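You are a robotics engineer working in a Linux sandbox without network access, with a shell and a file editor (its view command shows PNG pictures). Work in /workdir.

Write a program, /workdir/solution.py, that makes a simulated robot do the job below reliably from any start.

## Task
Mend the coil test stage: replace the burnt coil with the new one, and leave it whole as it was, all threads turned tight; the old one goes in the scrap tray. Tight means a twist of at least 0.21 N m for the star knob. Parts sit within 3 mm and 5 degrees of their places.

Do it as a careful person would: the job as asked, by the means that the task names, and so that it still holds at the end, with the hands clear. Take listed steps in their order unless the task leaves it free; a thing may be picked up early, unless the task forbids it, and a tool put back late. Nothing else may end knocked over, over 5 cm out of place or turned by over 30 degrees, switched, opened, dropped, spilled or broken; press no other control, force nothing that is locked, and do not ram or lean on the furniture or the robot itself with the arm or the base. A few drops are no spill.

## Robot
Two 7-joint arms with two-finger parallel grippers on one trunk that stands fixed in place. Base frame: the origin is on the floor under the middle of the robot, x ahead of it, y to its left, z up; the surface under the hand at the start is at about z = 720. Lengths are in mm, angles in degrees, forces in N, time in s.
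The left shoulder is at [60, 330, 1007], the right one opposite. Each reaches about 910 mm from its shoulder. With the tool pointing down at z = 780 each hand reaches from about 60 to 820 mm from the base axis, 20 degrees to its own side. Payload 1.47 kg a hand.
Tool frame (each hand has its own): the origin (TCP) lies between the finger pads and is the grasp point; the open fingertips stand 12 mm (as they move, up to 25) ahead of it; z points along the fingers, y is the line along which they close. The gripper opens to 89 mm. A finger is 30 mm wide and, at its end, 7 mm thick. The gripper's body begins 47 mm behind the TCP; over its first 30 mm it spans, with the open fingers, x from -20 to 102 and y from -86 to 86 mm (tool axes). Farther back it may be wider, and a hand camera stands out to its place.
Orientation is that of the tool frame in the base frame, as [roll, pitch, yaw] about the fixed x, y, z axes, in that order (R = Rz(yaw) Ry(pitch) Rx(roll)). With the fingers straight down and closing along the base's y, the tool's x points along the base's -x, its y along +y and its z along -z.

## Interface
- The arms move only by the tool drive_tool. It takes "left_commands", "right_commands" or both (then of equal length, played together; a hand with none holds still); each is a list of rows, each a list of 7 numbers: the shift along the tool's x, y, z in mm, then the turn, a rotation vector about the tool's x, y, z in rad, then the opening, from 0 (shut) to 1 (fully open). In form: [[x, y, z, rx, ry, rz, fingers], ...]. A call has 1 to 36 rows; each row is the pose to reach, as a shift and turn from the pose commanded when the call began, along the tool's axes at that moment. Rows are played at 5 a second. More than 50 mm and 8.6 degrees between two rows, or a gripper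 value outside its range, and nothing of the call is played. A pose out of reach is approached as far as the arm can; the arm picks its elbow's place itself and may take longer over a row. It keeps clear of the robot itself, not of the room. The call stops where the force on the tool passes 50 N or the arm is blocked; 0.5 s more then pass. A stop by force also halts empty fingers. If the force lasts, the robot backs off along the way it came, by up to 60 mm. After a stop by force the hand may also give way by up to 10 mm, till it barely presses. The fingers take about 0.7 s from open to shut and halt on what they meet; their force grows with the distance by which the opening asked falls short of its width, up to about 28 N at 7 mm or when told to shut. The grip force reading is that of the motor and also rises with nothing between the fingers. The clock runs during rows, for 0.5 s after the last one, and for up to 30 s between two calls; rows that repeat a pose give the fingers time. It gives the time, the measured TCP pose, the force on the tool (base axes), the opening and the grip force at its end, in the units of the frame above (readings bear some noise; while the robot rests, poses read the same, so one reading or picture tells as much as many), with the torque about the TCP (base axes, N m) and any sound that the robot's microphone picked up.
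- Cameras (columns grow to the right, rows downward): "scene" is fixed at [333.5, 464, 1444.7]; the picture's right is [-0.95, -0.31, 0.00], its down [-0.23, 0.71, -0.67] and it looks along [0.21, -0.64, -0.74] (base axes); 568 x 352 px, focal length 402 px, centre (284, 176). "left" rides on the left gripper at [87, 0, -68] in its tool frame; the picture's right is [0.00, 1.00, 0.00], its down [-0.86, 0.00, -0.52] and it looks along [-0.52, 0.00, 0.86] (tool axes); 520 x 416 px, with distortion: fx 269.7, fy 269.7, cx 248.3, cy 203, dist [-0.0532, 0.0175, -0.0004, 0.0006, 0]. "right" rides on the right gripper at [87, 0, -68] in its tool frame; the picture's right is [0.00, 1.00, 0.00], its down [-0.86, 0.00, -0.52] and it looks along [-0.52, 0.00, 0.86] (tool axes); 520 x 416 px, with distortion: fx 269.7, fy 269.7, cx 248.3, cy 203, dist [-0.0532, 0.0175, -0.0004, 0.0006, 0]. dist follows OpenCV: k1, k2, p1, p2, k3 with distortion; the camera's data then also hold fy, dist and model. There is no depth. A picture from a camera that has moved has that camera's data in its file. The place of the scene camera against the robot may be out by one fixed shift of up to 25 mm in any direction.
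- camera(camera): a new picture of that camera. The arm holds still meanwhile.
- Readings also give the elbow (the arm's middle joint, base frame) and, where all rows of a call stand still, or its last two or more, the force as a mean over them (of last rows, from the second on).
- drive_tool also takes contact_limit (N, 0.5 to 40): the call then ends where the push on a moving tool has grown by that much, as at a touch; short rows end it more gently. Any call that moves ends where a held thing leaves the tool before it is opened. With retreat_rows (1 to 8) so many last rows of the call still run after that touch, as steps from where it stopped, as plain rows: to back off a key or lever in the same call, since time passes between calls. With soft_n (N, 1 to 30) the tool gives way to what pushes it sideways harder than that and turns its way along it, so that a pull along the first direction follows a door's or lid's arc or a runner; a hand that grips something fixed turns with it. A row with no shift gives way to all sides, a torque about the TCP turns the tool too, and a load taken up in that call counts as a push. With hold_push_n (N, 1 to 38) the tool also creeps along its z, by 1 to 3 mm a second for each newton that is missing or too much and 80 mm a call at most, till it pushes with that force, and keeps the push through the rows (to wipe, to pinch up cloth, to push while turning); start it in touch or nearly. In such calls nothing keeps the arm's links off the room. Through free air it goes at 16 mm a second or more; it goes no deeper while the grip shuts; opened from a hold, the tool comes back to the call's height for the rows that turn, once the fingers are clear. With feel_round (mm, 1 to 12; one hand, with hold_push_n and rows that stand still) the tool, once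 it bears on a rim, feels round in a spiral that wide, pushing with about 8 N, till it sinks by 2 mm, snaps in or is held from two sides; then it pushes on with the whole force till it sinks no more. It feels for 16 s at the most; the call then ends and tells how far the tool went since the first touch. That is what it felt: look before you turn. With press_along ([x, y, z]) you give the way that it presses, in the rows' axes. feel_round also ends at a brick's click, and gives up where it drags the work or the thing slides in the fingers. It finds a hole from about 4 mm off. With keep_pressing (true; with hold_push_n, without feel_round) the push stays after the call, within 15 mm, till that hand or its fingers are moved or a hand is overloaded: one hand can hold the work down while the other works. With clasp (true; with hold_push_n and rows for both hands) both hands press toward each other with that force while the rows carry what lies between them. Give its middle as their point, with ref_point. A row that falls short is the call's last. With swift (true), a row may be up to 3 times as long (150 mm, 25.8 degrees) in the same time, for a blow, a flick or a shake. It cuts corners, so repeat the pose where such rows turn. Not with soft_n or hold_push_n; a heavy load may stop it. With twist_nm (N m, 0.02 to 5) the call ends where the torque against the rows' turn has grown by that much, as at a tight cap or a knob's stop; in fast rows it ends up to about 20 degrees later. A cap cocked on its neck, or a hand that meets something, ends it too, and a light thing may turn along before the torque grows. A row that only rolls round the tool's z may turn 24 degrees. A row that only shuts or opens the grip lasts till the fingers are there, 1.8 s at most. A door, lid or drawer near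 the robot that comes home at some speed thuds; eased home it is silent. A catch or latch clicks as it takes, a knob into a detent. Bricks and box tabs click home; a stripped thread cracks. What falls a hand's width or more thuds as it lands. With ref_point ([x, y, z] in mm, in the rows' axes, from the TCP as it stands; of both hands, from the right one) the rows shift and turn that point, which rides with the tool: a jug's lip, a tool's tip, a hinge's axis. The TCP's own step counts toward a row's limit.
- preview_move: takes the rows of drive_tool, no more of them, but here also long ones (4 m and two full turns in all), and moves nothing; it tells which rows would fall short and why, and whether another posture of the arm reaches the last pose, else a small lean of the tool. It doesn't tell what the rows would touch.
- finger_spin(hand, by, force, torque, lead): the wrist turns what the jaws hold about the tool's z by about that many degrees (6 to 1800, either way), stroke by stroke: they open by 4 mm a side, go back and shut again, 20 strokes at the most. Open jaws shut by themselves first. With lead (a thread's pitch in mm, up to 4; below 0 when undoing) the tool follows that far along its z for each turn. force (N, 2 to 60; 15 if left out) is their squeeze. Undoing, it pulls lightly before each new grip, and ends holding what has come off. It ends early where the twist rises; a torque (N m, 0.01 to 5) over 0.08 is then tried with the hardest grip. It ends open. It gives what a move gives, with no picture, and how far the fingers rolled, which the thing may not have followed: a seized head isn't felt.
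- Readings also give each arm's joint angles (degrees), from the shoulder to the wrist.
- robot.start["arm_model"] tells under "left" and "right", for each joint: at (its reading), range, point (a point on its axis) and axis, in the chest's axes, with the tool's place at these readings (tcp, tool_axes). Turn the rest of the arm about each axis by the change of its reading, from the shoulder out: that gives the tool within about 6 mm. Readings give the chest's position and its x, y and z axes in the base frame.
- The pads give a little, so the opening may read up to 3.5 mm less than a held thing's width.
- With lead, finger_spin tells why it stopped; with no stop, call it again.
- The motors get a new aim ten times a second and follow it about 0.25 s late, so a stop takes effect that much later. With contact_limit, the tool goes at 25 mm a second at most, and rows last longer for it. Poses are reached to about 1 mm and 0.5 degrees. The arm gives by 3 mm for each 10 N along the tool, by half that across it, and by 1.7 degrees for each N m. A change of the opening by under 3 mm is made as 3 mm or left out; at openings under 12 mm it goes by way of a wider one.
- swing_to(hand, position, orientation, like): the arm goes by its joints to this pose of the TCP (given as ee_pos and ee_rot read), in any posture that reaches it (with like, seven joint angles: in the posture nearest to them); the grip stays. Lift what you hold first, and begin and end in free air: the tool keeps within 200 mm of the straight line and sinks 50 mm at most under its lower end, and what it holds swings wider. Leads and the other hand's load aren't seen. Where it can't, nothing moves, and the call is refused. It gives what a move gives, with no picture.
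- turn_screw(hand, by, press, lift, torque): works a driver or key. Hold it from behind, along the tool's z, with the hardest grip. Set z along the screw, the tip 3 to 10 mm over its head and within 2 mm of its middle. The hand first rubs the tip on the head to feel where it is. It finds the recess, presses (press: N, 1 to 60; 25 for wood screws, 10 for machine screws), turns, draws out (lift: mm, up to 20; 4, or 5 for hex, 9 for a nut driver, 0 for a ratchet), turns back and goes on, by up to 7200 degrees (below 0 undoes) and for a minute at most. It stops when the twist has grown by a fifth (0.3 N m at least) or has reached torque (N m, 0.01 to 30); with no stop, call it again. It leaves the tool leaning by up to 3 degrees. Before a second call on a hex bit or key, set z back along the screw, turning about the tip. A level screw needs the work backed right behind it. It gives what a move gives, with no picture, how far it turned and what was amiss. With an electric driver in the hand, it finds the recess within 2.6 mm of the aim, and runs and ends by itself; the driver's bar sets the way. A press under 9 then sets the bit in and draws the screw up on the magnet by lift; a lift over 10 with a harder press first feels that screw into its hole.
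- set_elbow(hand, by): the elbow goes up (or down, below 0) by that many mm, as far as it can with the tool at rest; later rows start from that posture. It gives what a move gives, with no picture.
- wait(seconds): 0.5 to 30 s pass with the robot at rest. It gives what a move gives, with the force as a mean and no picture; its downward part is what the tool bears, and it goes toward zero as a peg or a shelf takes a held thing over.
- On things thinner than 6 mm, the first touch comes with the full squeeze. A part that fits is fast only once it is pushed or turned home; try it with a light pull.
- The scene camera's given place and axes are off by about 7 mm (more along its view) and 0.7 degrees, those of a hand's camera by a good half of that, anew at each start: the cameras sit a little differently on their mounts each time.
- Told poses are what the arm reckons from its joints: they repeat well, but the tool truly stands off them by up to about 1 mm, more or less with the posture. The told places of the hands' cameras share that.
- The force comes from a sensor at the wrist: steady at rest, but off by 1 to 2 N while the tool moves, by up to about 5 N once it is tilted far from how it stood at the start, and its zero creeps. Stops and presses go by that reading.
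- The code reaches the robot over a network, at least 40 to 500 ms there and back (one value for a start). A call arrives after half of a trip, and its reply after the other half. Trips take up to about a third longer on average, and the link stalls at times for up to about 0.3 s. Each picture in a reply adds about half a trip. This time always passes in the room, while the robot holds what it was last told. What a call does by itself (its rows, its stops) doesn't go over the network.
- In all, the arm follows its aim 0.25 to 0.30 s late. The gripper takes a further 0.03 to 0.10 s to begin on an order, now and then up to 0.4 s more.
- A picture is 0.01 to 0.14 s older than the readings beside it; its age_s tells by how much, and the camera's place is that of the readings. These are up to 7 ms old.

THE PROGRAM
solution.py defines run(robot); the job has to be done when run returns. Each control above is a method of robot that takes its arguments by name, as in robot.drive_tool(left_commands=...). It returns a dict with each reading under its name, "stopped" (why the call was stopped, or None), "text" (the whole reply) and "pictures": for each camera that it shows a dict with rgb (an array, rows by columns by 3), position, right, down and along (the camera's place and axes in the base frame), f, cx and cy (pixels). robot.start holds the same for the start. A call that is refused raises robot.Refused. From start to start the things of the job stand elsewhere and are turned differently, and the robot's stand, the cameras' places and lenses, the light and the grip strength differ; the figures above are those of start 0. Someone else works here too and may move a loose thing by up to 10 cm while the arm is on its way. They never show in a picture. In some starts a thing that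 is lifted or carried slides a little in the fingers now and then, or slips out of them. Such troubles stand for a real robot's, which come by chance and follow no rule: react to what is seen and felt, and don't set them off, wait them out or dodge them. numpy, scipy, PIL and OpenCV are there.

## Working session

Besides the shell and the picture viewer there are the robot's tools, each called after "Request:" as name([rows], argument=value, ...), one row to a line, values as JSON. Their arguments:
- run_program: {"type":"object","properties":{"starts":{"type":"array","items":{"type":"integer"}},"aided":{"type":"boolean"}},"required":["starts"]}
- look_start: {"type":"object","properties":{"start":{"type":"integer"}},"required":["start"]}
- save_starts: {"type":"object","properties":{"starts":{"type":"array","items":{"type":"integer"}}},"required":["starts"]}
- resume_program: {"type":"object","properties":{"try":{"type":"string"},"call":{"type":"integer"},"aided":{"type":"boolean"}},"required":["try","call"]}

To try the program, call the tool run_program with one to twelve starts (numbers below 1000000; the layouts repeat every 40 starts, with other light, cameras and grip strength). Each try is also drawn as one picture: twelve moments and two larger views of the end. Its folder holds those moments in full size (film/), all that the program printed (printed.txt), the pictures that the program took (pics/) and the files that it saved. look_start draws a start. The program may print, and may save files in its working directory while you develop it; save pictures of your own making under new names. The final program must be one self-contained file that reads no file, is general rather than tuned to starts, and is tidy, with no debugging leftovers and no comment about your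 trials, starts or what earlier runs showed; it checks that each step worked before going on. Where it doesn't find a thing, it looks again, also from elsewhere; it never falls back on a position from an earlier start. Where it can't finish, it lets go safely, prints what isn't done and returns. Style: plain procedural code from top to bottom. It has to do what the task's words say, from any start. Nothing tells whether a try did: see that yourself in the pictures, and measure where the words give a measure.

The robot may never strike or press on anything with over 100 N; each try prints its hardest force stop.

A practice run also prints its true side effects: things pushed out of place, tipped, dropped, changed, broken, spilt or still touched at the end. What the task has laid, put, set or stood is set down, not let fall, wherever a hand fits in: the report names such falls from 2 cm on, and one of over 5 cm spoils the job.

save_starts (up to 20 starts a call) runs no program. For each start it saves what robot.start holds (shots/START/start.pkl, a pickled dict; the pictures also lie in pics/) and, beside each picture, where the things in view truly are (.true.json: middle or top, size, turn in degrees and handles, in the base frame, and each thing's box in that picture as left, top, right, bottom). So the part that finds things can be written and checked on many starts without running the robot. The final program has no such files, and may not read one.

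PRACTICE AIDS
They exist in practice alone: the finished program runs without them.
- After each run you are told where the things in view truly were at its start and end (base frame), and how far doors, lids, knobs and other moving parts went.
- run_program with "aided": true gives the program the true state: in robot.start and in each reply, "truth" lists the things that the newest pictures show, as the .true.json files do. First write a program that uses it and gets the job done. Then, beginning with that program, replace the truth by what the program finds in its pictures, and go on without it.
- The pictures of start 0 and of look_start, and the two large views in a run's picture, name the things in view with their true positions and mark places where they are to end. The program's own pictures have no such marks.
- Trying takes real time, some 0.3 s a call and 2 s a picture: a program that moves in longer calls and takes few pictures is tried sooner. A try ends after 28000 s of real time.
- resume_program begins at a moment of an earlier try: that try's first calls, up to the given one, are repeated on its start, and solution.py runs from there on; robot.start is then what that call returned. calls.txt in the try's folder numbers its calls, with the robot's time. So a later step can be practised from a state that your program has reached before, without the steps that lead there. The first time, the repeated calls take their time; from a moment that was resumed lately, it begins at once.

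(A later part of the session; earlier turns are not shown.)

```bash
cd /workdir; mkdir -p dev; cat > dev/tab.py <<'E'
import json,pickle,glob
for s in range(40):
    th={}
    for c in ['scene','left','right']:
        for t in json.load(open(f'shots/{s}/pics/000_{c}.true.json'))['things']:
            k=(t['name'],tuple(t.get('centre',t.get('top'))))
            th[k]=t
    d=pickle.load(open(f'shots/{s}/start.pkl','rb'))
    print(s, 'L',d['left_ee_pos'],'R',d['right_ee_pos'], 'cam',d['pictures']['scene']['position'], d['chest position'])
    for k,t in sorted(th.items()):
        if k[0] in('new coil','coil clamp','star knob','burnt coil','scrap tray'):
            print('    ',k[0],k[1],t['size'],t['yaw'],t.get('tilt'))
    print('     others:',sorted(set(k[0] for k in th if k[0] not in('new coil','coil clamp','star knob','burnt coil','scrap tray','scrap'))))
E
python3 dev/tab.py
```

```text
0 L [374.4, 115.5, 1098.0] R [434.3, -311.8, 1049.4] cam [ 333.5  464.  1444.7] [0.1, 0.1, 1007.0]
     burnt coil (615.0, -100.0, 761.0) [44.0, 50.0, 50.0] -90.0 0
     coil clamp (615.0, -100.0, 799.0) [46.0, 130.0, 26.0] -90.0 0
     new coil (478.0, -278.0, 745.0) [44.0, 50.0, 50.0] -180.0 0
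     scrap tray (473.0, 105.0, 735.0) [115.0, 115.0, 30.0] -60.0 0
     star knob (562.0, -100.0, 803.0) [31.0, 29.0, 18.0] -90.0 0
     star knob (668.0, -100.0, 803.0) [31.0, 29.0, 18.0] -90.0 0
     others: ['blue relay', 'left parts holder', 'terminal block', 'yellow fuse']
1 L [490.4, 211.0, 999.7] R [452.1, -220.1, 1092.3] cam [  62.6 1298.7 1685.7] [-0.0, -0.0, 1007.1]
     burnt coil (615.0, 0.0, 761.0) [44.0, 50.0, 50.0] -90.0 0
     coil clamp (615.0, 0.0, 799.0) [46.0, 130.0, 26.0] -90.0 0
     new coil (435.0, -184.0, 745.0) [44.0, 50.0, 50.0] -101.0 0
     scrap tray (625.0, 247.0, 735.0) [115.0, 115.0, 30.0] -75.0 0
     star knob (562.0, 0.0, 803.0) [31.0, 29.0, 18.0] -90.0 0
     star knob (668.0, 0.0, 803.0) [31.0, 29.0, 18.0] -90.0 0
     others: ['blue relay', 'leaflet', 'left parts holder', 'red magnet', 'terminal block']
2 L [389.2, 250.3, 1053.9] R [449.6, -108.6, 990.9] cam [ 342.8  681.4 1464.8] [0.1, 0.1, 1007.0]
     burnt coil (665.0, 100.0, 761.0) [44.0, 50.0, 50.0] -90.0 0
     coil clamp (665.0, 100.0, 799.0) [46.0, 130.0, 26.0] -90.0 0
     new coil (533.0, 6.0, 745.0) [44.0, 50.0, 50.0] -169.0 0
     star knob (612.0, 100.0, 803.0) [31.0, 29.0, 18.0] -90.0 0
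     star knob (718.0, 100.0, 803.0) [31.0, 29.0, 18.0] -90.0 0
     others: ['blue relay', 'left parts holder', 'terminal block', 'yellow fuse']
3 L [428.5, 174.7, 1036.7] R [419.6, -194.7, 1024.7] cam [ 250.9 -587.5 1407.8] [0.0, 0.2, 1007.0]
     burnt coil (615.0, -50.0, 761.0) [44.0, 50.0, 50.0] -90.0 0
     coil clamp (615.0, -50.0, 799.0) [46.0, 130.0, 26.0] -90.0 0
     new coil (461.0, -244.0, 745.0) [44.0, 50.0, 50.0] -40.0 0
     scrap tray (510.0, 203.0, 735.0) [115.0, 115.0, 30.0] -80.0 0
     star knob (562.0, -50.0, 803.0) [31.0, 29.0, 18.0] -90.0 0
     star knob (668.0, -50.0, 803.0) [31.0, 29.0, 18.0] -90.0 0
     others: ['blue relay', 'red magnet', 'terminal block']
4 L [413.3, 272.1, 1044.1] R [373.0, -120.5, 1079.3] cam [ 283.  -540.9 1855.9] [0.2, -0.0, 1007.1]
     burnt coil (615.0, 100.0, 761.0) [44.0, 50.0, 50.0] -90.0 0
     coil clamp (615.0, 100.0, 799.0) [46.0, 130.0, 26.0] -90.0 0
     new coil (482.0, -138.0, 745.0) [44.0, 50.0, 50.0] 38.0 0
     scrap tray (548.0, 348.0, 735.0) [115.0, 115.0, 30.0] -105.0 0
     star knob (562.0, 100.0, 803.0) [31.0, 29.0, 18.0] -90.0 0
     star knob (668.0, 100.0, 803.0) [31.0, 29.0, 18.0] -90.0 0
     others: ['terminal block']
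5 L [413.5, 208.1, 1030.7] R [446.6, -122.2, 1049.0] cam [ 247.6  880.6 1666.2] [-0.1, -0.1, 1007.1]
     burnt coil (665.0, 100.0, 761.0) [44.0, 50.0, 50.0] -90.0 0
     coil clamp (665.0, 100.0, 799.0) [46.0, 130.0, 26.0] -90.0 0
     new coil (532.0, -29.0, 745.0) [44.0, 50.0, 50.0] -103.0 0
     scrap tray (512.0, 242.0, 735.0) [115.0, 115.0, 30.0] -115.0 0
     star knob (612.0, 100.0, 803.0) [31.0, 29.0, 18.0] -90.0 0
     star knob (718.0, 100.0, 803.0) [31.0, 29.0, 18.0] -90.0 0
     others: ['blue relay', 'left parts holder', 'terminal block']
6 L [409.8, 215.1, 1089.5] R [423.0, -187.2, 1019.5] cam [ 222.3  719.2 1378.2] [0.1, -0.1, 1006.9]
     burnt coil (615.0, 0.0, 761.0) [44.0, 50.0, 50.0] -90.0 0
     coil clamp (615.0, 0.0, 799.0) [46.0, 130.0, 26.0] -90.0 0
     new coil (364.0, -174.0, 745.0) [44.0, 50.0, 50.0] -16.0 0
     scrap tray (588.0, 260.0, 735.0) [115.0, 115.0, 30.0] -78.0 0
     star knob (562.0, 0.0, 803.0) [31.0, 29.0, 18.0] -90.0 0
     star knob (668.0, 0.0, 803.0) [31.0, 29.0, 18.0] -90.0 0
     others: ['blue relay', 'left parts holder', 'terminal block', 'yellow fuse']
7 L [380.4, 96.1, 1092.2] R [396.0, -239.0, 1077.9] cam [ 365.7 -950.6 1523.4] [0.1, -0.1, 1007.0]
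     burnt coil (665.0, -50.0, 761.0) [44.0, 50.0, 50.0] -90.0 0
     coil clamp (665.0, -50.0, 799.0) [46.0, 130.0, 26.0] -90.0 0
     new coil (566.0, -257.0, 745.0) [44.0, 50.0, 50.0] 111.0 0
     star knob (612.0, -50.0, 803.0) [31.0, 29.0, 18.0] -90.0 0
     star knob (718.0, -50.0, 803.0) [31.0, 29.0, 18.0] -90.0 0
     others: ['terminal block']
8 L [378.4, 99.2, 1099.3] R [433.7, -331.9, 1047.9] cam [ 343.3  412.  1571.2] [-0.1, 0.1, 1006.9]
     burnt coil (615.0, -100.0, 761.0) [44.0, 50.0, 50.0] -90.0 0
     coil clamp (615.0, -100.0, 799.0) [46.0, 130.0, 26.0] -90.0 0
     new coil (453.0, -305.0, 745.0) [44.0, 50.0, 50.0] 3.0 0
     scrap tray (559.0, 171.0, 735.0) [115.0, 115.0, 30.0] -102.0 0
     star knob (562.0, -100.0, 803.0) [31.0, 29.0, 18.0] -90.0 0
     star knob (668.0, -100.0, 803.0) [31.0, 29.0, 18.0] -90.0 0
     others: ['blue relay', 'left parts holder', 'terminal block', 'yellow fuse']
9 L [431.3, 167.4, 1032.9] R [424.3, -186.6, 1033.9] cam [  90.8 1076.3 2001.4] [-0.0, -0.1, 1007.0]
     burnt coil (615.0, -50.0, 761.0) [44.0, 50.0, 50.0] -90.0 0
     coil clamp (615.0, -50.0, 799.0) [46.0, 130.0, 26.0] -90.0 0
     new coil (389.0, -223.0, 745.0) [44.0, 50.0, 50.0] -25.0 0
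     scrap tray (607.0, 230.0, 735.0) [115.0, 115.0, 30.0] -80.0 0
     star knob (562.0, -50.0, 803.0) [31.0, 29.0, 18.0] -90.0 0
     star knob (668.0, -50.0, 803.0) [31.0, 29.0, 18.0] -90.0 0
     others: ['blue relay', 'terminal block']
10 L [430.8, 171.0, 1048.5] R [350.7, -174.5, 1098.0] cam [ 315.3  632.  1282.5] [0.0, -0.2, 1006.9]
     burnt coil (665.0, -100.0, 761.0) [44.0, 50.0, 50.0] -90.0 0
     coil clamp (665.0, -100.0, 799.0) [46.0, 130.0, 26.0] -90.0 0
     new coil (519.0, -161.0, 745.0) [44.0, 50.0, 50.0] 84.0 0
     scrap tray (602.0, 160.0, 735.0) [115.0, 115.0, 30.0] -119.0 0
     star knob (612.0, -100.0, 803.0) [31.0, 29.0, 18.0] -90.0 0
     star knob (718.0, -100.0, 803.0) [31.0, 29.0, 18.0] -90.0 0
     others: ['red magnet']
11 L [441.6, 138.7, 991.1] R [421.2, -191.5, 1058.1] cam [ 267.2  592.9 1515. ] [0.0, -0.0, 1007.0]
     burnt coil (665.0, -50.0, 761.0) [44.0, 50.0, 50.0] -90.0 0
     coil clamp (665.0, -50.0, 799.0) [46.0, 130.0, 26.0] -90.0 0
     new coil (448.0, -55.0, 745.0) [44.0, 50.0, 50.0] -171.0 0
     scrap tray (655.0, 232.0, 735.0) [115.0, 115.0, 30.0] -119.0 0
     star knob (612.0, -50.0, 803.0) [31.0, 29.0, 18.0] -90.0 0
     star knob (718.0, -50.0, 803.0) [31.0, 29.0, 18.0] -90.0 0
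     others: ['terminal block']
12 L [413.8, 207.2, 1084.9] R [479.2, -120.8, 1000.4] cam [ 147.6  724.7 1118.6] [-0.2, -0.1, 1007.1]
     burnt coil (615.0, 50.0, 761.0) [44.0, 50.0, 50.0] -90.0 0
     coil clamp (615.0, 50.0, 799.0) [46.0, 130.0, 26.0] -90.0 0
     new coil (568.0, -164.0, 745.0) [44.0, 50.0, 50.0] 28.0 0
     scrap tray (616.0, 307.0, 735.0) [115.0, 115.0, 30.0] -103.0 0
     star knob (562.0, 50.0, 803.0) [31.0, 29.0, 18.0] -90.0 0
     star knob (668.0, 50.0, 803.0) [31.0, 29.0, 18.0] -90.0 0
     others: ['blue relay', 'leaflet', 'left parts holder', 'terminal block', 'yellow fuse']
13 L [426.9, 177.8, 1071.2] R [407.0, -220.0, 1031.3] cam [ 425.7 -553.1 1497. ] [0.1, 0.0, 1007.0]
     burnt coil (665.0, -50.0, 761.0) [44.0, 50.0, 50.0] -90.0 0
     coil clamp (665.0, -50.0, 799.0) [46.0, 130.0, 26.0] -90.0 0
     new coil (671.0, -272.0, 745.0) [44.0, 50.0, 50.0] 18.0 0
     scrap tray (565.0, 185.0, 735.0) [115.0, 115.0, 30.0] -85.0 0
     star knob (612.0, -50.0, 803.0) [31.0, 29.0, 18.0] -90.0 0
     star knob (718.0, -50.0, 803.0) [31.0, 29.0, 18.0] -90.0 0
     others: ['terminal block']
14 L [486.8, 218.8, 994.0] R [428.7, -174.5, 1011.2] cam [ 330.8  673.3 1285.9] [-0.0, 0.2, 1007.2]
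     burnt coil (665.0, 50.0, 761.0) [44.0, 50.0, 50.0] -90.0 0
     coil clamp (665.0, 50.0, 799.0) [46.0, 130.0, 26.0] -90.0 0
     new coil (613.0, -243.0, 745.0) [44.0, 50.0, 50.0] 111.0 0
     scrap tray (502.0, 233.0, 735.0) [115.0, 115.0, 30.0] -80.0 0
     star knob (612.0, 50.0, 803.0) [31.0, 29.0, 18.0] -90.0 0
     star knob (718.0, 50.0, 803.0) [31.0, 29.0, 18.0] -90.0 0
     others: ['blue relay', 'left parts holder', 'terminal block', 'yellow fuse']
15 L [441.5, 140.0, 1014.3] R [433.0, -163.0, 1050.9] cam [ 421.4 -461.4 1553.1] [0.1, 0.1, 1007.1]
     burnt coil (665.0, -50.0, 761.0) [44.0, 50.0, 50.0] -90.0 0
     coil clamp (665.0, -50.0, 799.0) [46.0, 130.0, 26.0] -90.0 0
     new coil (456.0, 16.0, 745.0) [44.0, 50.0, 50.0] 34.0 0
     scrap tray (553.0, 165.0, 735.0) [115.0, 115.0, 30.0] -81.0 0
     star knob (612.0, -50.0, 803.0) [31.0, 29.0, 18.0] -90.0 0
     star knob (718.0, -50.0, 803.0) [31.0, 29.0, 18.0] -90.0 0
     others: []
16 L [377.3, 101.4, 1090.1] R [421.5, -191.0, 1078.6] cam [ 180.6  472.2 1443.7] [0.0, -0.1, 1007.0]
     burnt coil (615.0, -50.0, 761.0) [44.0, 50.0, 50.0] -90.0 0
     coil clamp (615.0, -50.0, 799.0) [46.0, 130.0, 26.0] -90.0 0
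     new coil (558.0, -259.0, 745.0) [44.0, 50.0, 50.0] 157.0 0
     star knob (562.0, -50.0, 803.0) [31.0, 29.0, 18.0] -90.0 0
     star knob (668.0, -50.0, 803.0) [31.0, 29.0, 18.0] -90.0 0
     others: ['terminal block']
17 L [365.7, 140.4, 1099.2] R [416.6, -201.2, 1085.6] cam [ 462.6  453.9 1488.6] [-0.2, -0.0, 1007.0]
     burnt coil (665.0, -50.0, 761.0) [44.0, 50.0, 50.0] -90.0 0
     coil clamp (665.0, -50.0, 799.0) [46.0, 130.0, 26.0] -90.0 0
     new coil (594.0, -226.0, 745.0) [44.0, 50.0, 50.0] 70.0 0
     scrap tray (598.0, 182.0, 735.0) [115.0, 115.0, 30.0] -94.0 0
     star knob (612.0, -50.0, 803.0) [31.0, 29.0, 18.0] -90.0 0
     star knob (718.0, -50.0, 803.0) [31.0, 29.0, 18.0] -90.0 0
     others: []
18 L [444.6, 128.1, 1034.9] R [434.5, -159.4, 1002.4] cam [ 480.5 -643.  1339.7] [0.1, 0.0, 1007.1]
     burnt coil (665.0, -50.0, 761.0) [44.0, 50.0, 50.0] -90.0 0
     coil clamp (665.0, -50.0, 799.0) [46.0, 130.0, 26.0] -90.0 0
     new coil (529.0, -182.0, 745.0) [44.0, 50.0, 50.0] -92.0 0
     scrap tray (666.0, 207.0, 735.0) [115.0, 115.0, 30.0] -81.0 0
     star knob (612.0, -50.0, 803.0) [31.0, 29.0, 18.0] -90.0 0
     star knob (718.0, -50.0, 803.0) [31.0, 29.0, 18.0] -90.0 0
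     others: ['terminal block']
19 L [358.1, 293.3, 1101.0] R [454.0, -86.5, 1015.4] cam [ 165.2  802.2 1301.1] [0.0, -0.1, 1007.1]
     burnt coil (615.0, 100.0, 761.0) [44.0, 50.0, 50.0] -90.0 0
     coil clamp (615.0, 100.0, 799.0) [46.0, 130.0, 26.0] -90.0 0
     new coil (468.0, 30.0, 745.0) [44.0, 50.0, 50.0] -76.0 0
     scrap tray (580.0, 356.0, 735.0) [115.0, 115.0, 30.0] -115.0 0
     star knob (562.0, 100.0, 803.0) [31.0, 29.0, 18.0] -90.0 0
     star knob (668.0, 100.0, 803.0) [31.0, 29.0, 18.0] -90.0 0
     others: ['blue relay', 'left parts holder', 'terminal block', 'yellow fuse']
20 L [440.4, 141.9, 1028.1] R [408.4, -217.9, 1069.9] cam [ 334.8  572.6 1421. ] [0.0, -0.0, 1007.0]
     burnt coil (615.0, 0.0, 761.0) [44.0, 50.0, 50.0] -90.0 0
     coil clamp (615.0, 0.0, 799.0) [46.0, 130.0, 26.0] -90.0 0
     new coil (608.0, -228.0, 745.0) [44.0, 50.0, 50.0] 75.0 0
     scrap tray (549.0, 239.0, 735.0) [115.0, 115.0, 30.0] -61.0 0
     star knob (562.0, 0.0, 803.0) [31.0, 29.0, 18.0] -90.0 0
     star knob (668.0, 0.0, 803.0) [31.0, 29.0, 18.0] -90.0 0
     others: ['blue relay', 'left parts holder', 'terminal block']
21 L [418.8, 196.0, 1081.6] R [432.9, -164.2, 1037.0] cam [ -83.2  875.4 1499.2] [0.0, 0.2, 1006.9]
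     burnt coil (615.0, 0.0, 761.0) [44.0, 50.0, 50.0] -90.0 0
     coil clamp (615.0, 0.0, 799.0) [46.0, 130.0, 26.0] -90.0 0
     new coil (721.0, -185.0, 745.0) [44.0, 50.0, 50.0] 26.0 0
     scrap tray (514.0, 261.0, 735.0) [115.0, 115.0, 30.0] -119.0 0
     star knob (562.0, 0.0, 803.0) [31.0, 29.0, 18.0] -90.0 0
     star knob (668.0, 0.0, 803.0) [31.0, 29.0, 18.0] -90.0 0
     others: ['blue relay', 'left parts holder', 'terminal block']
22 L [433.7, 162.9, 1061.9] R [439.9, -141.0, 1027.2] cam [ 290.   588.6 1385.4] [-0.0, -0.2, 1007.3]
     burnt coil (615.0, 0.0, 761.0) [44.0, 50.0, 50.0] -90.0 0
     coil clamp (615.0, 0.0, 799.0) [46.0, 130.0, 26.0] -90.0 0
     new coil (571.0, -243.0, 745.0) [44.0, 50.0, 50.0] -176.0 0
     scrap tray (603.0, 255.0, 735.0) [115.0, 115.0, 30.0] -68.0 0
     star knob (562.0, 0.0, 803.0) [31.0, 29.0, 18.0] -90.0 0
     star knob (668.0, 0.0, 803.0) [31.0, 29.0, 18.0] -90.0 0
     others: ['blue relay', 'left parts holder', 'terminal block']
23 L [442.3, 135.8, 1034.9] R [378.4, -264.6, 1077.6] cam [  91.3 -799.7 1772. ] [0.1, -0.1, 1006.8]
     burnt coil (615.0, -100.0, 761.0) [44.0, 50.0, 50.0] -90.0 0
     coil clamp (615.0, -100.0, 799.0) [46.0, 130.0, 26.0] -90.0 0
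     new coil (656.0, -351.0, 745.0) [44.0, 50.0, 50.0] -58.0 0
     scrap tray (475.0, 96.0, 735.0) [115.0, 115.0, 30.0] -58.0 0
     star knob (562.0, -100.0, 803.0) [31.0, 29.0, 18.0] -90.0 0
     star knob (668.0, -100.0, 803.0) [31.0, 29.0, 18.0] -90.0 0
     others: ['red magnet', 'terminal block']
24 L [432.3, 164.7, 1033.2] R [439.4, -227.1, 1009.9] cam [ 237.1  666.1 1753. ] [-0.1, 0.0, 1007.1]
     burnt coil (615.0, 0.0, 761.0) [44.0, 50.0, 50.0] -90.0 0
     coil clamp (615.0, 0.0, 799.0) [46.0, 130.0, 26.0] -90.0 0
     new coil (655.0, -216.0, 745.0) [44.0, 50.0, 50.0] 179.0 0
     scrap tray (604.0, 225.0, 735.0) [115.0, 115.0, 30.0] -97.0 0
     star knob (562.0, 0.0, 803.0) [31.0, 29.0, 18.0] -90.0 0
     star knob (668.0, 0.0, 803.0) [31.0, 29.0, 18.0] -90.0 0
     others: ['blue relay', 'left parts holder', 'terminal block', 'yellow fuse']
25 L [436.3, 155.2, 992.2] R [464.2, -208.3, 1004.5] cam [ 462.8 -656.3 1323.6] [-0.2, -0.0, 1007.0]
     burnt coil (665.0, -50.0, 761.0) [44.0, 50.0, 50.0] -90.0 0
     coil clamp (665.0, -50.0, 799.0) [46.0, 130.0, 26.0] -90.0 0
     new coil (454.0, -100.0, 745.0) [44.0, 50.0, 50.0] 60.0 0
     scrap tray (594.0, 170.0, 735.0) [115.0, 115.0, 30.0] -68.0 0
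     star knob (612.0, -50.0, 803.0) [31.0, 29.0, 18.0] -90.0 0
     star knob (718.0, -50.0, 803.0) [31.0, 29.0, 18.0] -90.0 0
     others: ['blue relay', 'left parts holder', 'red magnet', 'terminal block']
26 L [442.0, 136.7, 1020.8] R [414.2, -206.4, 1032.8] cam [ 325.7  610.4 1376. ] [-0.2, -0.1, 1006.8]
     burnt coil (615.0, 0.0, 761.0) [44.0, 50.0, 50.0] -90.0 0
     coil clamp (615.0, 0.0, 799.0) [46.0, 130.0, 26.0] -90.0 0
     new coil (510.0, -261.0, 745.0) [44.0, 50.0, 50.0] 101.0 0
     scrap tray (486.0, 226.0, 735.0) [115.0, 115.0, 30.0] -64.0 0
     star knob (562.0, 0.0, 803.0) [31.0, 29.0, 18.0] -90.0 0
     star knob (668.0, 0.0, 803.0) [31.0, 29.0, 18.0] -90.0 0
     others: ['blue relay', 'left parts holder', 'terminal block', 'yellow fuse']
27 L [386.9, 59.6, 1075.4] R [400.5, -231.1, 1071.5] cam [ 163.9 -904.8 1659.6] [-0.2, -0.2, 1006.9]
     burnt coil (665.0, -100.0, 761.0) [44.0, 50.0, 50.0] -90.0 0
     coil clamp (665.0, -100.0, 799.0) [46.0, 130.0, 26.0] -90.0 0
     new coil (462.0, -299.0, 745.0) [44.0, 50.0, 50.0] -156.0 0
     scrap tray (511.0, 75.0, 735.0) [115.0, 115.0, 30.0] -56.0 0
     star knob (612.0, -100.0, 803.0) [31.0, 29.0, 18.0] -90.0 0
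     star knob (718.0, -100.0, 803.0) [31.0, 29.0, 18.0] -90.0 0
     others: []
28 L [417.4, 199.5, 1069.7] R [435.9, -156.0, 1000.0] cam [ -75.4 1081.2 1952.9] [0.0, -0.1, 1006.8]
     burnt coil (615.0, 50.0, 761.0) [44.0, 50.0, 50.0] -90.0 0
     coil clamp (615.0, 50.0, 799.0) [46.0, 130.0, 26.0] -90.0 0
     new coil (455.0, 7.0, 745.0) [44.0, 50.0, 50.0] 32.0 0
     scrap tray (489.0, 274.0, 735.0) [115.0, 115.0, 30.0] -125.0 0
     star knob (562.0, 50.0, 803.0) [31.0, 29.0, 18.0] -90.0 0
     star knob (668.0, 50.0, 803.0) [31.0, 29.0, 18.0] -90.0 0
     others: ['blue relay', 'left parts holder', 'terminal block', 'yellow fuse']
29 L [431.0, 167.0, 1034.2] R [366.1, -138.8, 1086.6] cam [ 286.2 -643.1 1380.9] [-0.1, 0.0, 1007.0]
     burnt coil (665.0, -50.0, 761.0) [44.0, 50.0, 50.0] -90.0 0
     coil clamp (665.0, -50.0, 799.0) [46.0, 130.0, 26.0] -90.0 0
     new coil (436.0, -185.0, 745.0) [44.0, 50.0, 50.0] -74.0 0
     scrap tray (586.0, 191.0, 735.0) [115.0, 115.0, 30.0] -90.0 0
     star knob (612.0, -50.0, 803.0) [31.0, 29.0, 18.0] -90.0 0
     star knob (718.0, -50.0, 803.0) [31.0, 29.0, 18.0] -90.0 0
     others: []
30 L [363.8, 144.9, 1088.5] R [431.1, -167.8, 995.1] cam [ 335.8  593.9 1367.4] [-0.0, 0.1, 1007.0]
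     burnt coil (615.0, -50.0, 761.0) [44.0, 50.0, 50.0] -90.0 0
     coil clamp (615.0, -50.0, 799.0) [46.0, 130.0, 26.0] -90.0 0
     new coil (658.0, -224.0, 745.0) [44.0, 50.0, 50.0] 135.0 0
     star knob (562.0, -50.0, 803.0) [31.0, 29.0, 18.0] -90.0 0
     star knob (668.0, -50.0, 803.0) [31.0, 29.0, 18.0] -90.0 0
     others: ['blue relay', 'leaflet', 'left parts holder', 'terminal block']
31 L [402.1, 229.0, 1101.0] R [451.2, -104.0, 998.7] cam [ 392.1  660.3 1476.2] [-0.1, -0.0, 1007.0]
     burnt coil (665.0, 100.0, 761.0) [44.0, 50.0, 50.0] -90.0 0
     coil clamp (665.0, 100.0, 799.0) [46.0, 130.0, 26.0] -90.0 0
     new coil (795.0, -238.0, 745.0) [44.0, 50.0, 50.0] -60.0 0
     star knob (612.0, 100.0, 803.0) [31.0, 29.0, 18.0] -90.0 0
     star knob (718.0, 100.0, 803.0) [31.0, 29.0, 18.0] -90.0 0
     others: ['blue relay', 'left parts holder', 'terminal block', 'yellow fuse']
32 L [448.7, 255.4, 1022.4] R [436.0, -155.8, 994.5] cam [ 354.7   86.6 1652.1] [-0.0, -0.0, 1007.1]
     burnt coil (615.0, 50.0, 761.0) [44.0, 50.0, 50.0] -90.0 0
     coil clamp (615.0, 50.0, 799.0) [46.0, 130.0, 26.0] -90.0 0
     new coil (484.0, -83.0, 745.0) [44.0, 50.0, 50.0] 151.0 0
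     scrap tray (505.0, 293.0, 735.0) [115.0, 115.0, 30.0] -72.0 0
     star knob (562.0, 50.0, 803.0) [31.0, 29.0, 18.0] -90.0 0
     star knob (668.0, 50.0, 803.0) [31.0, 29.0, 18.0] -90.0 0
     others: ['blue relay', 'leaflet', 'left parts holder', 'terminal block', 'yellow fuse']
33 L [357.3, 161.3, 1100.1] R [424.0, -186.1, 1067.2] cam [ 275.5  967.3 1477.6] [0.0, -0.1, 1006.9]
     burnt coil (665.0, 0.0, 761.0) [44.0, 50.0, 50.0] -90.0 0
     coil clamp (665.0, 0.0, 799.0) [46.0, 130.0, 26.0] -90.0 0
     new coil (678.0, -228.0, 745.0) [44.0, 50.0, 50.0] 14.0 0
     scrap tray (583.0, 268.0, 735.0) [115.0, 115.0, 30.0] -85.0 0
     star knob (612.0, 0.0, 803.0) [31.0, 29.0, 18.0] -90.0 0
     star knob (718.0, 0.0, 803.0) [31.0, 29.0, 18.0] -90.0 0
     others: ['terminal block']
34 L [455.8, 234.3, 1087.4] R [435.1, -158.7, 1044.2] cam [ 363.4  583.5 1458.1] [0.1, -0.1, 1007.2]
     burnt coil (665.0, 50.0, 761.0) [44.0, 50.0, 50.0] -90.0 0
     coil clamp (665.0, 50.0, 799.0) [46.0, 130.0, 26.0] -90.0 0
     new coil (659.0, -155.0, 745.0) [44.0, 50.0, 50.0] 159.0 0
     scrap tray (569.0, 289.0, 735.0) [115.0, 115.0, 30.0] -117.0 0
     star knob (612.0, 50.0, 803.0) [31.0, 29.0, 18.0] -90.0 0
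     star knob (718.0, 50.0, 803.0) [31.0, 29.0, 18.0] -90.0 0
     others: ['blue relay', 'left parts holder', 'terminal block']
35 L [431.2, 167.5, 1008.6] R [445.8, -124.8, 993.8] cam [ 424.5 -645.5 1352.5] [0.0, 0.1, 1007.1]
     burnt coil (665.0, 50.0, 761.0) [44.0, 50.0, 50.0] -90.0 0
     coil clamp (665.0, 50.0, 799.0) [46.0, 130.0, 26.0] -90.0 0
     new coil (605.0, -279.0, 745.0) [44.0, 50.0, 50.0] 142.0 0
     scrap tray (697.0, 275.0, 735.0) [115.0, 115.0, 30.0] -96.0 0
     star knob (612.0, 50.0, 803.0) [31.0, 29.0, 18.0] -90.0 0
     star knob (718.0, 50.0, 803.0) [31.0, 29.0, 18.0] -90.0 0
     others: ['blue relay', 'left parts holder', 'terminal block', 'yellow fuse']
36 L [351.7, 172.2, 1097.6] R [431.6, -166.8, 993.5] cam [ 190.1  905.2 1500.9] [-0.1, -0.2, 1006.9]
     burnt coil (615.0, 0.0, 761.0) [44.0, 50.0, 50.0] -90.0 0
     coil clamp (615.0, 0.0, 799.0) [46.0, 130.0, 26.0] -90.0 0
     new coil (533.0, -210.0, 745.0) [44.0, 50.0, 50.0] -27.0 0
     scrap tray (488.0, 214.0, 735.0) [115.0, 115.0, 30.0] -69.0 0
     star knob (562.0, 0.0, 803.0) [31.0, 29.0, 18.0] -90.0 0
     star knob (668.0, 0.0, 803.0) [31.0, 29.0, 18.0] -90.0 0
     others: ['blue relay', 'left parts holder', 'terminal block', 'yellow fuse']
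37 L [420.9, 190.2, 1030.2] R [453.7, -92.5, 1045.7] cam [ 368.4 -448.3 1506.3] [0.1, -0.0, 1007.3]
     burnt coil (615.0, 50.0, 761.0) [44.0, 50.0, 50.0] -90.0 0
     coil clamp (615.0, 50.0, 799.0) [46.0, 130.0, 26.0] -90.0 0
     new coil (474.0, -55.0, 745.0) [44.0, 50.0, 50.0] 94.0 0
     scrap tray (457.0, 210.0, 735.0) [115.0, 115.0, 30.0] -101.0 0
     star knob (562.0, 50.0, 803.0) [31.0, 29.0, 18.0] -90.0 0
     star knob (668.0, 50.0, 803.0) [31.0, 29.0, 18.0] -90.0 0
     others: ['blue relay', 'terminal block']
38 L [448.6, 116.4, 1046.1] R [410.8, -214.0, 1085.7] cam [ 232.5  547.  1370.8] [-0.0, -0.0, 1007.0]
     burnt coil (665.0, -50.0, 761.0) [44.0, 50.0, 50.0] -90.0 0
     coil clamp (665.0, -50.0, 799.0) [46.0, 130.0, 26.0] -90.0 0
     new coil (601.0, -242.0, 745.0) [44.0, 50.0, 50.0] 1.0 0
     scrap tray (556.0, 198.0, 735.0) [115.0, 115.0, 30.0] -62.0 0
     star knob (612.0, -50.0, 803.0) [31.0, 29.0, 18.0] -90.0 0
     star knob (718.0, -50.0, 803.0) [31.0, 29.0, 18.0] -90.0 0
     others: []
39 L [441.7, 233.0, 1011.6] R [438.1, -149.3, 1060.8] cam [ 404.4  737.5 1301.1] [0.1, -0.0, 1007.1]
     burnt coil (615.0, 50.0, 761.0) [44.0, 50.0, 50.0] -90.0 0
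     coil clamp (615.0, 50.0, 799.0) [46.0, 130.0, 26.0] -90.0 0
     new coil (510.0, -102.0, 745.0) [44.0, 50.0, 50.0] -23.0 0
     scrap tray (524.0, 294.0, 735.0) [115.0, 115.0, 30.0] -92.0 0
     star knob (562.0, 50.0, 803.0) [31.0, 29.0, 18.0] -90.0 0
     star knob (668.0, 50.0, 803.0) [31.0, 29.0, 18.0] -90.0 0
     others: ['blue relay', 'left parts holder', 'terminal block']
```

```bash
cd /workdir; cat > dev/mont.py <<'E'
import pickle,numpy as np,cv2
for g in range(5):
    rows=[]
    ims=[]
    for s in range(g*8,g*8+8):
        d=pickle.load(open(f'shots/{s}/start.pkl','rb'))
        im=d['pictures']['scene']['rgb'][:,:,::-1].copy()
        cv2.putText(im,str(s),(5,20),0,0.7,(0,255,255),2)
        ims.append(im)
    ims.append(ims[0]*0)
    cv2.imwrite(f'dev/scene{g}.png',np.vstack([np.hstack(ims[i*3:i*3+3]) for i in range(3)]))
E
python3 dev/mont.py
```

```text
(no output)
```

View /workdir/dev/scene0.png

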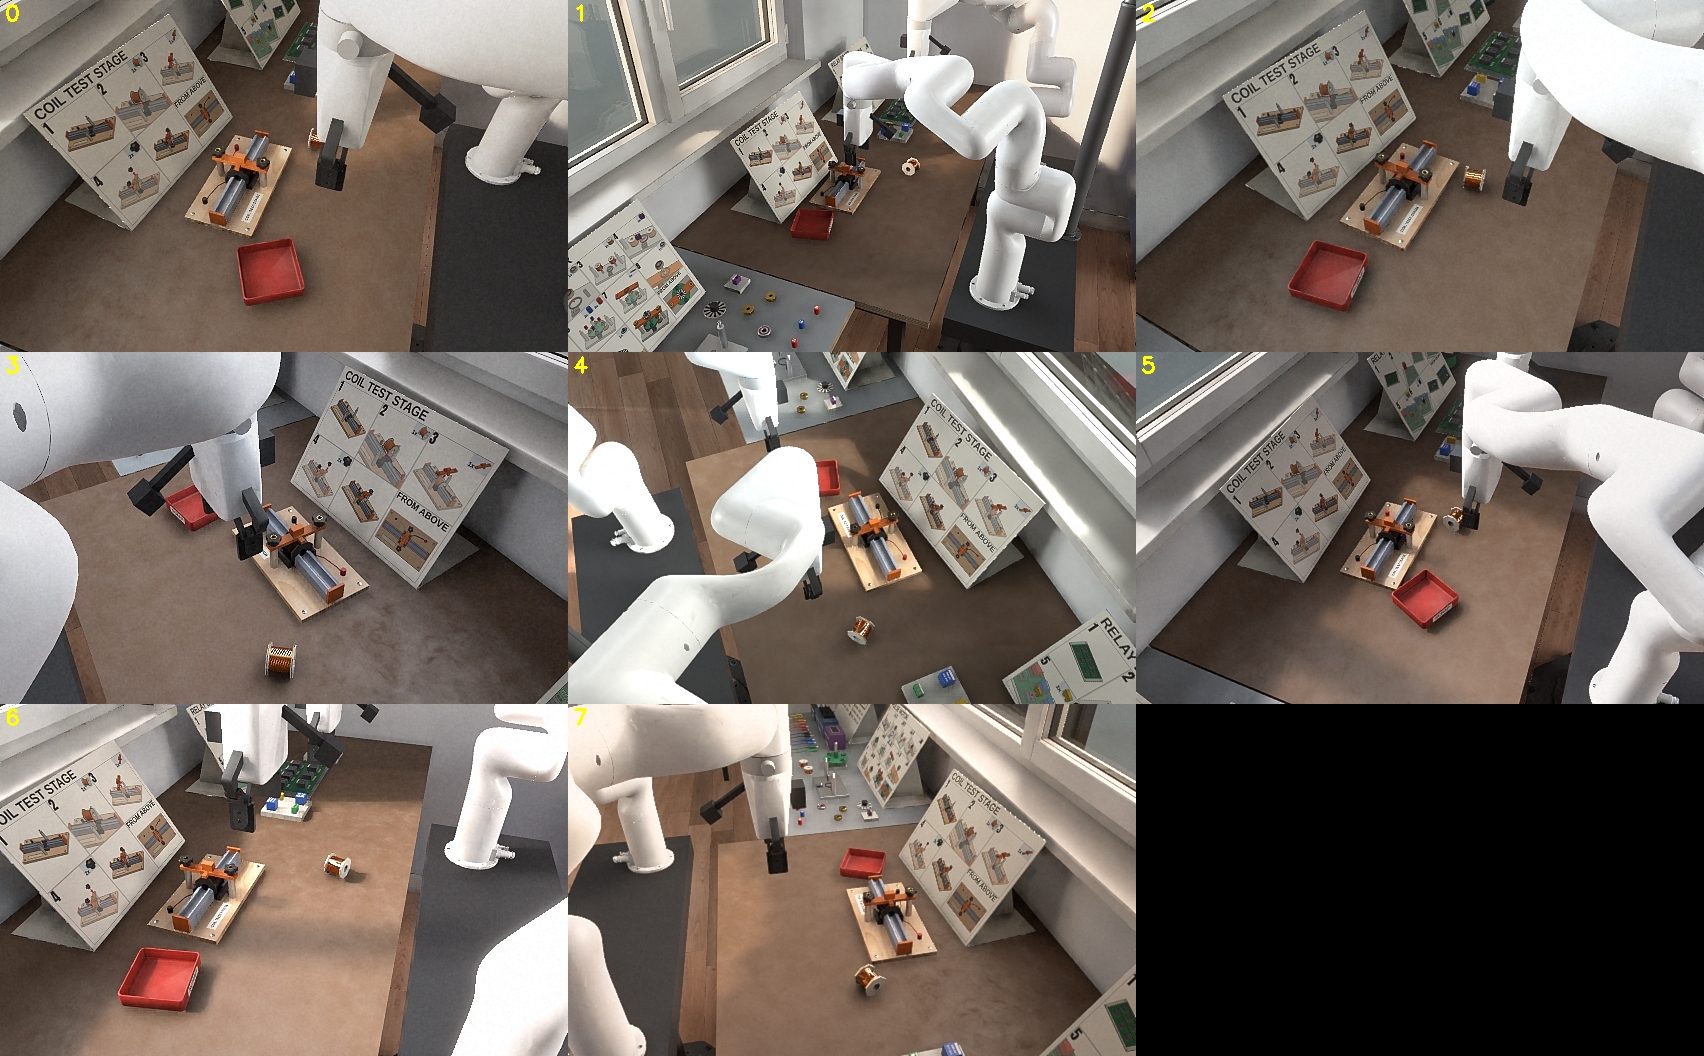

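View /workdir/dev/scene3.png

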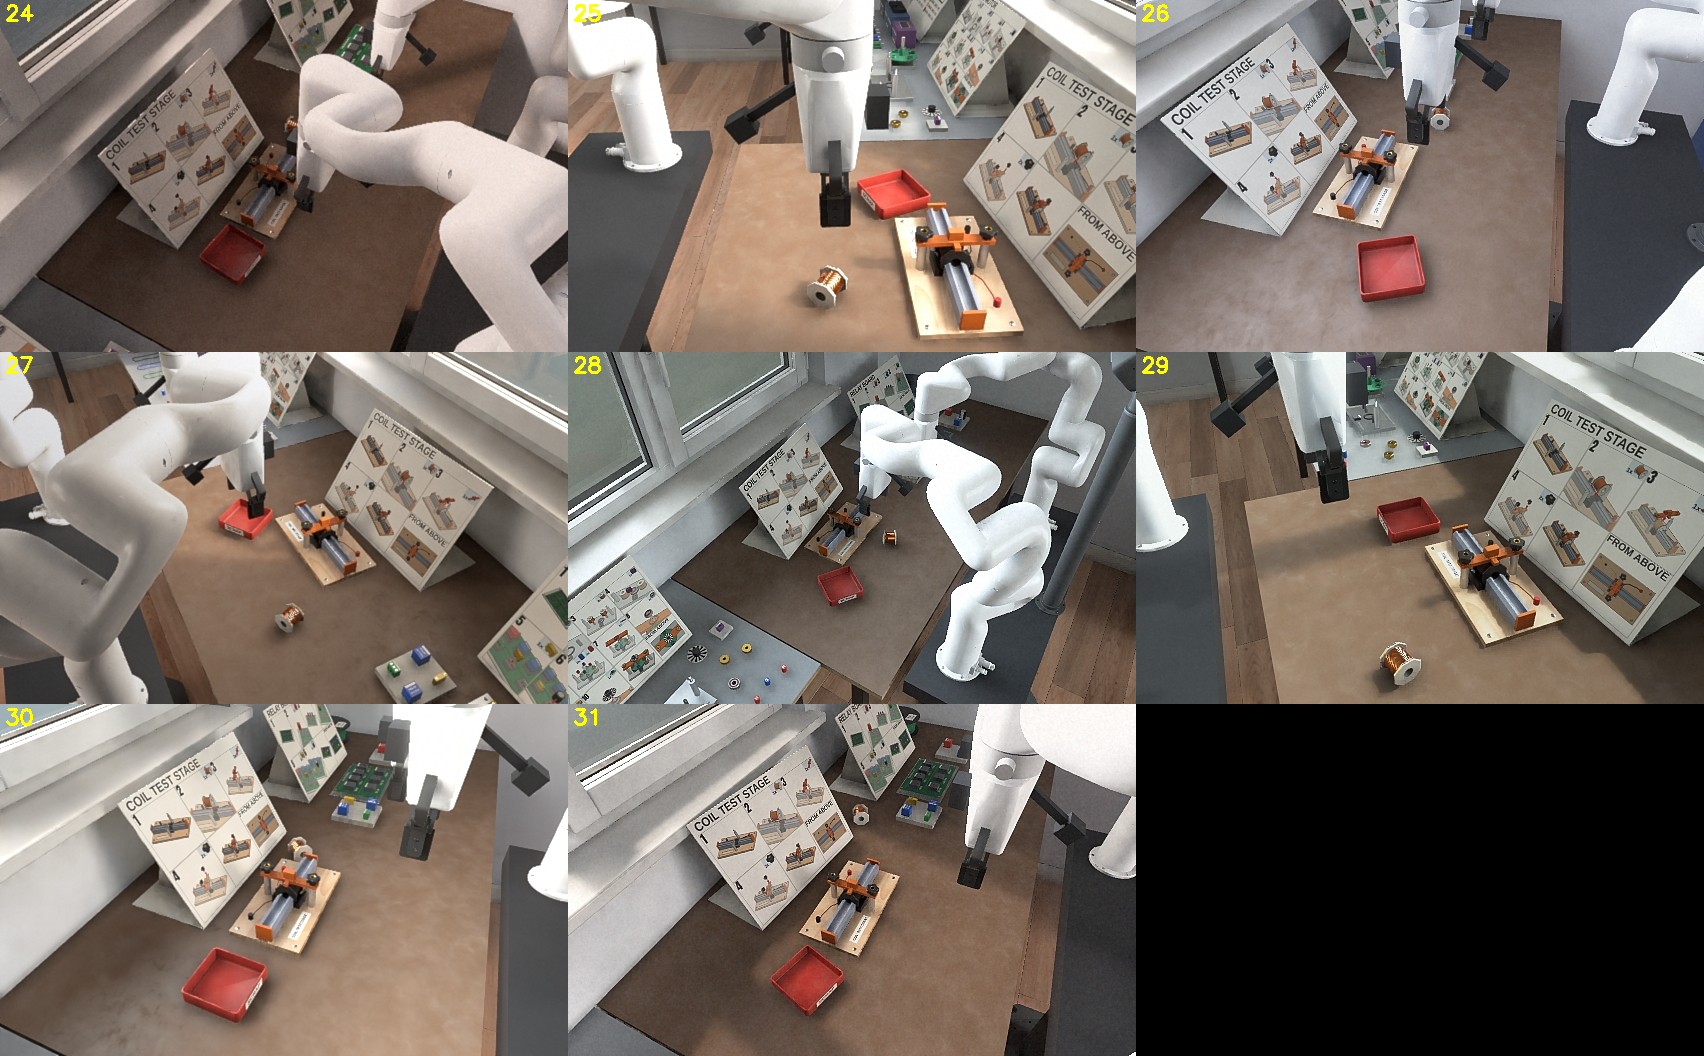

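```bash
cd /workdir; cat > dev/base.py <<'E'
import numpy as np, cv2, pickle
from scipy.spatial.transform import Rotation as Rot

S = {}

def pose(hand, r=None):
    r = r or S['last']
    return np.array(r[hand+'_ee_pos'], float), Rot.from_euler('xyz', r[hand+'_ee_rot'], degrees=True).as_matrix()

def down(yaw=0.0, pitch=0.0, roll=0.0):
    """fingers down; yaw 0: closing along y, camera on the robot's side. pitch>0 leans the fingertips away from the camera"""
    return (Rot.from_euler('z', 180+yaw, degrees=True)*Rot.from_euler('x',180,degrees=True)*Rot.from_euler('y',-pitch,degrees=True)*Rot.from_euler('x',roll,degrees=True)).as_matrix()

def call(name, **kw):
    r = getattr(S['robot'], name)(**kw)
    if 'left_ee_pos' in r: S['last'] = r
    return r

def rows_to(hand, p, R, grip, step=40., astep=8.):
    p0, R0 = pose(hand)
    d = R0.T @ (np.asarray(p, float)-p0)
    w = Rot.from_matrix(R0.T @ R).as_rotvec()
    n = max(1, int(np.ceil(max(np.linalg.norm(d)/step, np.degrees(np.linalg.norm(w))/astep))))
    return [[*map(float, d*k/n), *map(float, w*k/n), grip] for k in range(1, n+1)]

def move(hand, p, R=None, grip=None, step=40., astep=8., hold=0, **kw):
    if R is None: R = pose(hand)[1]
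    if grip is not None: S[hand+'grip'] = float(grip)
    g = S.get(hand+'grip', 1.0)
    rows = rows_to(hand, p, R, g, step, astep)
    if len(rows)+hold > 36:
        r = call('drive_tool', **{hand+'_commands': rows[:30]}, **kw)
        if r['stopped']: return r
        return move(hand, p, R, None, step, astep, hold, **kw)
    rows += [rows[-1]]*hold
    r = call('drive_tool', **{hand+'_commands': rows}, **kw)
    return r

def show(tag, r, hand):
    print(tag, 't=%.1f'%r['time_s'], r[hand+'_ee_pos'], r[hand+'_ee_rot'], 'F', r[hand+'_contact_force'], 'T', r[hand+'_wrist_torque'], 'gap', r[hand+'_finger_gap'], r[hand+'_grasp_force'], 'J', r[hand+'_joint angles'], 'stop', r['stopped'])

def snap(cam, name):
    r = S['robot'].camera(camera=cam)
    pic = r['pictures'][cam]
    pickle.dump({'pic': pic, 'truth': r.get('truth'), 'state': {k: v for k, v in S['last'].items() if k != 'pictures'}}, open(name+'.pkl', 'wb'))
    return pic
E
cat > dev/e1.py <<'E'

def run(robot):
    S['robot']=robot; S['last']=robot.start
    print(robot.start.get('truth'))
    c=np.array([615,-100,0.])
    h='right'
    r=move('left',[350,330,1050],down()); show('l',r,'left'); print(r['text']); print(r.keys(), r['pictures'].keys())
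    views=[([615,-100,950],down(0,30)),([700,-100,900],down(0,35)),([640,-100,900],down(0,-25)),([615,-100,850],down(0,0)),([560,-100,830],down(0,20)),([615,-100,850],down(80,10)),([615,-160,830],down(90,30)),([615,-100,860],down(45,20))]
    for i,(p,R) in enumerate(views):
        r=move(h,p,R); show(i,r,h)
        snap(h,f'v{i}')
E
cat dev/base.py dev/e1.py > solution.py
```

```text
(no output)
```

Request:
run_program(starts=[0], aided=true)

```text
start 0: the program ran to its end; ended at 21 s after 17 calls; force stops 0; side effects: none; picture: runs/004_start0/film.png
truly, at the start (base frame, mm): new coil middle [478.0, -278.0, 745.0], turned -180.0 degrees; coil clamp middle [615.0, -100.0, 799.0], turned -90.0 degrees; star knob middle [562.0, -100.0, 803.0], turned -90.0 degrees; star knob middle [668.0, -100.0, 803.0], turned -90.0 degrees; burnt coil middle [615.0, -100.0, 761.0], turned -90.0 degrees; scrap top [473.0, 105.0, 724.0], turned -60.0 degrees; terminal block middle [545.0, -515.0, 741.0], turned -90.0 degrees; scrap tray middle [473.0, 105.0, 735.0], turned -60.0 degrees; blue relay middle [615.0, -515.0, 744.0], turned -90.0 degrees; blue relay middle [545.0, -575.0, 744.0], turned 0.0 degrees; left parts holder middle [580.0, -545.0, 728.0], turned -90.0 degrees; yellow fuse middle [615.0, -575.0, 741.0], turned 0.0 degrees
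truly, at the end (base frame, mm): new coil middle [478.0, -278.0, 745.0], turned -180.0 degrees; coil clamp middle [615.0, -100.0, 799.0], turned -90.0 degrees; star knob middle [562.0, -100.0, 803.0], turned -90.0 degrees; star knob middle [668.0, -100.0, 803.0], turned -90.0 degrees; burnt coil middle [615.0, -100.0, 761.0], turned -90.0 degrees; scrap top [473.0, 105.0, 724.0], turned -60.0 degrees; leaflet middle [853.0, -115.0, 853.0], turned -97.0 degrees; scrap tray middle [473.0, 105.0, 735.0], turned -60.0 degrees; red magnet middle [465.0, 450.0, 730.0], turned -90.0 degrees; blue magnet middle [480.0, 505.0, 730.0], turned -90.0 degrees; thumb nut middle [595.0, 455.0, 727.0], turned -90.0 degrees; ball bearing middle [555.0, 555.0, 725.0], turned -90.0 degrees
 [-179.9, 0.0, -179.9]
left_contact_force: [0.0, -0.1, 0.0]
left_wrist_torque: [0.01, 0.01, 0.0]
left_finger_gap: 88.8
left_grasp_force: 0.2
left_joint angles: [46.7, -46.7, -31.6, 135.0, -22.3, 87.3, -154.9]
left_elbow: [-44.9, 482.0, 1240.8]
right_ee_pos: [434.3, -311.8, 1049.4]
right_ee_rot: [180.0, 0.1, -180.0]
right_contact_force: [0.0, -0.1, 0.1]
right_wrist_torque: [0.01, 0.0, 0.0]
right_finger_gap: 88.8
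right_grasp_force: 0.1
right_joint angles: [-64.0, -37.1, 50.1, 122.2, 27.7, 84.4, 156.7]
right_elbow: [30.0, -178.0, 1261.1]
left joints allow a turn about the tool's z of: [80.0, -360.0]
chest position: [0.1, 0.1, 1007.0]
chest axes: [[1.0, 0.0001, 0.0], [-0.0001, 1.0, 0.0], [0.0, 0.0, 1.0]]
dict_keys(['stopped', 'text', 'time_s', 'left_ee_pos', 'left_ee_rot', 'left_contact_force', 'left_wrist_torque', 'left_finger_gap', 'left_grasp_force', 'left_joint angles', 'left_elbow', 'right_ee_pos', 'right_ee_rot', 'right_contact_force', 'right_wrist_torque', 'right_finger_gap', 'right_grasp_force', 'right_joint angles', 'right_elbow', "left joints allow a turn about the tool's z of", 'chest position', 'chest axes', 'truth', 'pictures']) dict_keys([])
0 t=4.6 [614.8, -100.4, 950.4] [179.9, 29.7, 179.9] F [0.1, -0.2, 0.4] T [0.06, 0.01, 0.01] gap 88.8 0.1 J [-82.9, -47.2, 96.4, 113.9, 56.5, 40.1, 169.9] stop None
1 t=6.4 [700.2, -99.5, 900.1] [-179.6, 35.0, -179.5] F [0.1, 0.2, 0.2] T [0.0, 0.04, -0.02] gap 88.8 0.1 J [-102.2, -55.5, 111.4, 100.3, 65.9, 32.2, 164.7] stop None
2 t=9.2 [653.3, -99.7, 899.6] [-180.0, -10.1, 179.9] F [-0.1, 0.4, -0.5] T [-0.05, 0.0, 0.02] gap 88.8 0.1 J [-130.6, -79.8, 79.7, 52.6, 87.1, 114.4, 175.5] stop None
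3 t=10.8 [615.4, -101.1, 849.7] [179.9, 0.1, -179.9] F [-0.2, -0.4, -0.4] T [0.03, -0.04, -0.01] gap 88.8 0.1 J [-107.9, -89.4, 77.4, 87.4, 90.1, 102.6, 164.5] stop None
4 t=12.9 [559.8, -99.1, 830.7] [179.9, 20.1, -180.0] F [0.4, 0.2, -0.1] T [0.0, 0.04, -0.03] gap 88.8 0.0 J [-80.8, -98.4, 81.2, 119.7, 99.8, 82.8, 160.7] stop None
5 t=16.3 [614.8, -100.5, 849.5] [179.7, 9.9, -99.9] F [0.2, -0.1, 0.1] T [0.0, 0.02, 0.0] gap 88.8 0.1 J [-106.8, -84.4, 82.1, 93.6, 93.7, 99.5, 80.1] stop None
6 t=18.2 [615.5, -158.4, 830.1] [-180.0, 30.1, -89.7] F [0.4, -0.3, 0.0] T [0.04, 0.04, 0.04] gap 88.8 0.0 J [-116.5, -78.6, 90.1, 101.3, 103.2, 105.7, 55.1] stop None
7 t=20.6 [615.4, -100.6, 860.0] [-179.7, 19.9, -135.2] F [0.1, -0.3, -0.1] T [0.04, 0.01, 0.01] gap 88.8 0.0 J [-96.9, -83.5, 83.3, 107.8, 100.3, 87.2, 110.0] stop None
```

```bash
cd /workdir; ls -R runs/004_start0; cat runs/004_start0/calls.txt | cut -c1-200; cat > dev/grid.py <<'E'
import sys,pickle,cv2,numpy as np
out=sys.argv[1]; sc=float(sys.argv[2]); nc=int(sys.argv[3])
ims=[]
for f in sys.argv[4:]:
    if f.endswith('.pkl'):
        d=pickle.load(open(f,'rb')); im=np.ascontiguousarray(d['pic']['rgb'][:,:,::-1])
    else: im=cv2.imread(f)
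    im=cv2.resize(im,None,fx=sc,fy=sc,interpolation=cv2.INTER_CUBIC if sc>1 else cv2.INTER_AREA)
    cv2.putText(im,'/'.join(f.split('/')[-3:])[-36:],(5,14),0,0.45,(0,255,255),1)
    ims.append(im)
H=max(i.shape[0] for i in ims);W=max(i.shape[1] for i in ims)
ims=[cv2.copyMakeBorder(i,0,H-i.shape[0],0,W-i.shape[1],0) for i in ims]
while len(ims)%nc: ims.append(ims[0]*0)
cv2.imwrite(out,np.vstack([np.hstack(ims[i:i+nc]) for i in range(0,len(ims),nc)]))
E
python3 dev/grid.py dev/a.png 1.7 2 runs/004_start0/v[0-3].pkl; python3 dev/grid.py dev/b.png 1.7 2 runs/004_start0/v[4-7].pkl
```

```text
runs/004_start0:
calls.txt
film
film.png
pics
printed.txt
solution.py
v0.pkl
v1.pkl
v2.pkl
v3.pkl
v4.pkl
v5.pkl
v6.pkl
v7.pkl

runs/004_start0/film:
00_0s.png
01_0s.png
02_6s.png
03_6s.png
04_6s.png
05_13s.png
06_13s.png
07_18s.png
08_18s.png
09_18s.png
10_21s.png
11_21s.png

runs/004_start0/pics:
000_left.json
000_left.png
000_right.json
000_right.png
000_scene.json
000_scene.png
003_right.json
003_right.png
006_right.json
006_right.png
008_right.json
008_right.png
010_right.json
010_right.png
013_right.json
013_right.png
015_right.json
015_right.png
018_right.json
018_right.png
020_right.json
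020_right.png
1 2.0 s drive_tool
2 4.6 s drive_tool
3 4.9 s camera
4 6.4 s drive_tool
5 6.7 s camera
6 9.2 s drive_tool
7 9.4 s camera
8 10.8 s drive_tool
9 11.1 s camera
10 12.9 s drive_tool
11 13.2 s camera
12 16.3 s drive_tool
13 16.6 s camera
14 18.2 s drive_tool
15 18.4 s camera
16 20.6 s drive_tool
17 20.9 s camera
```

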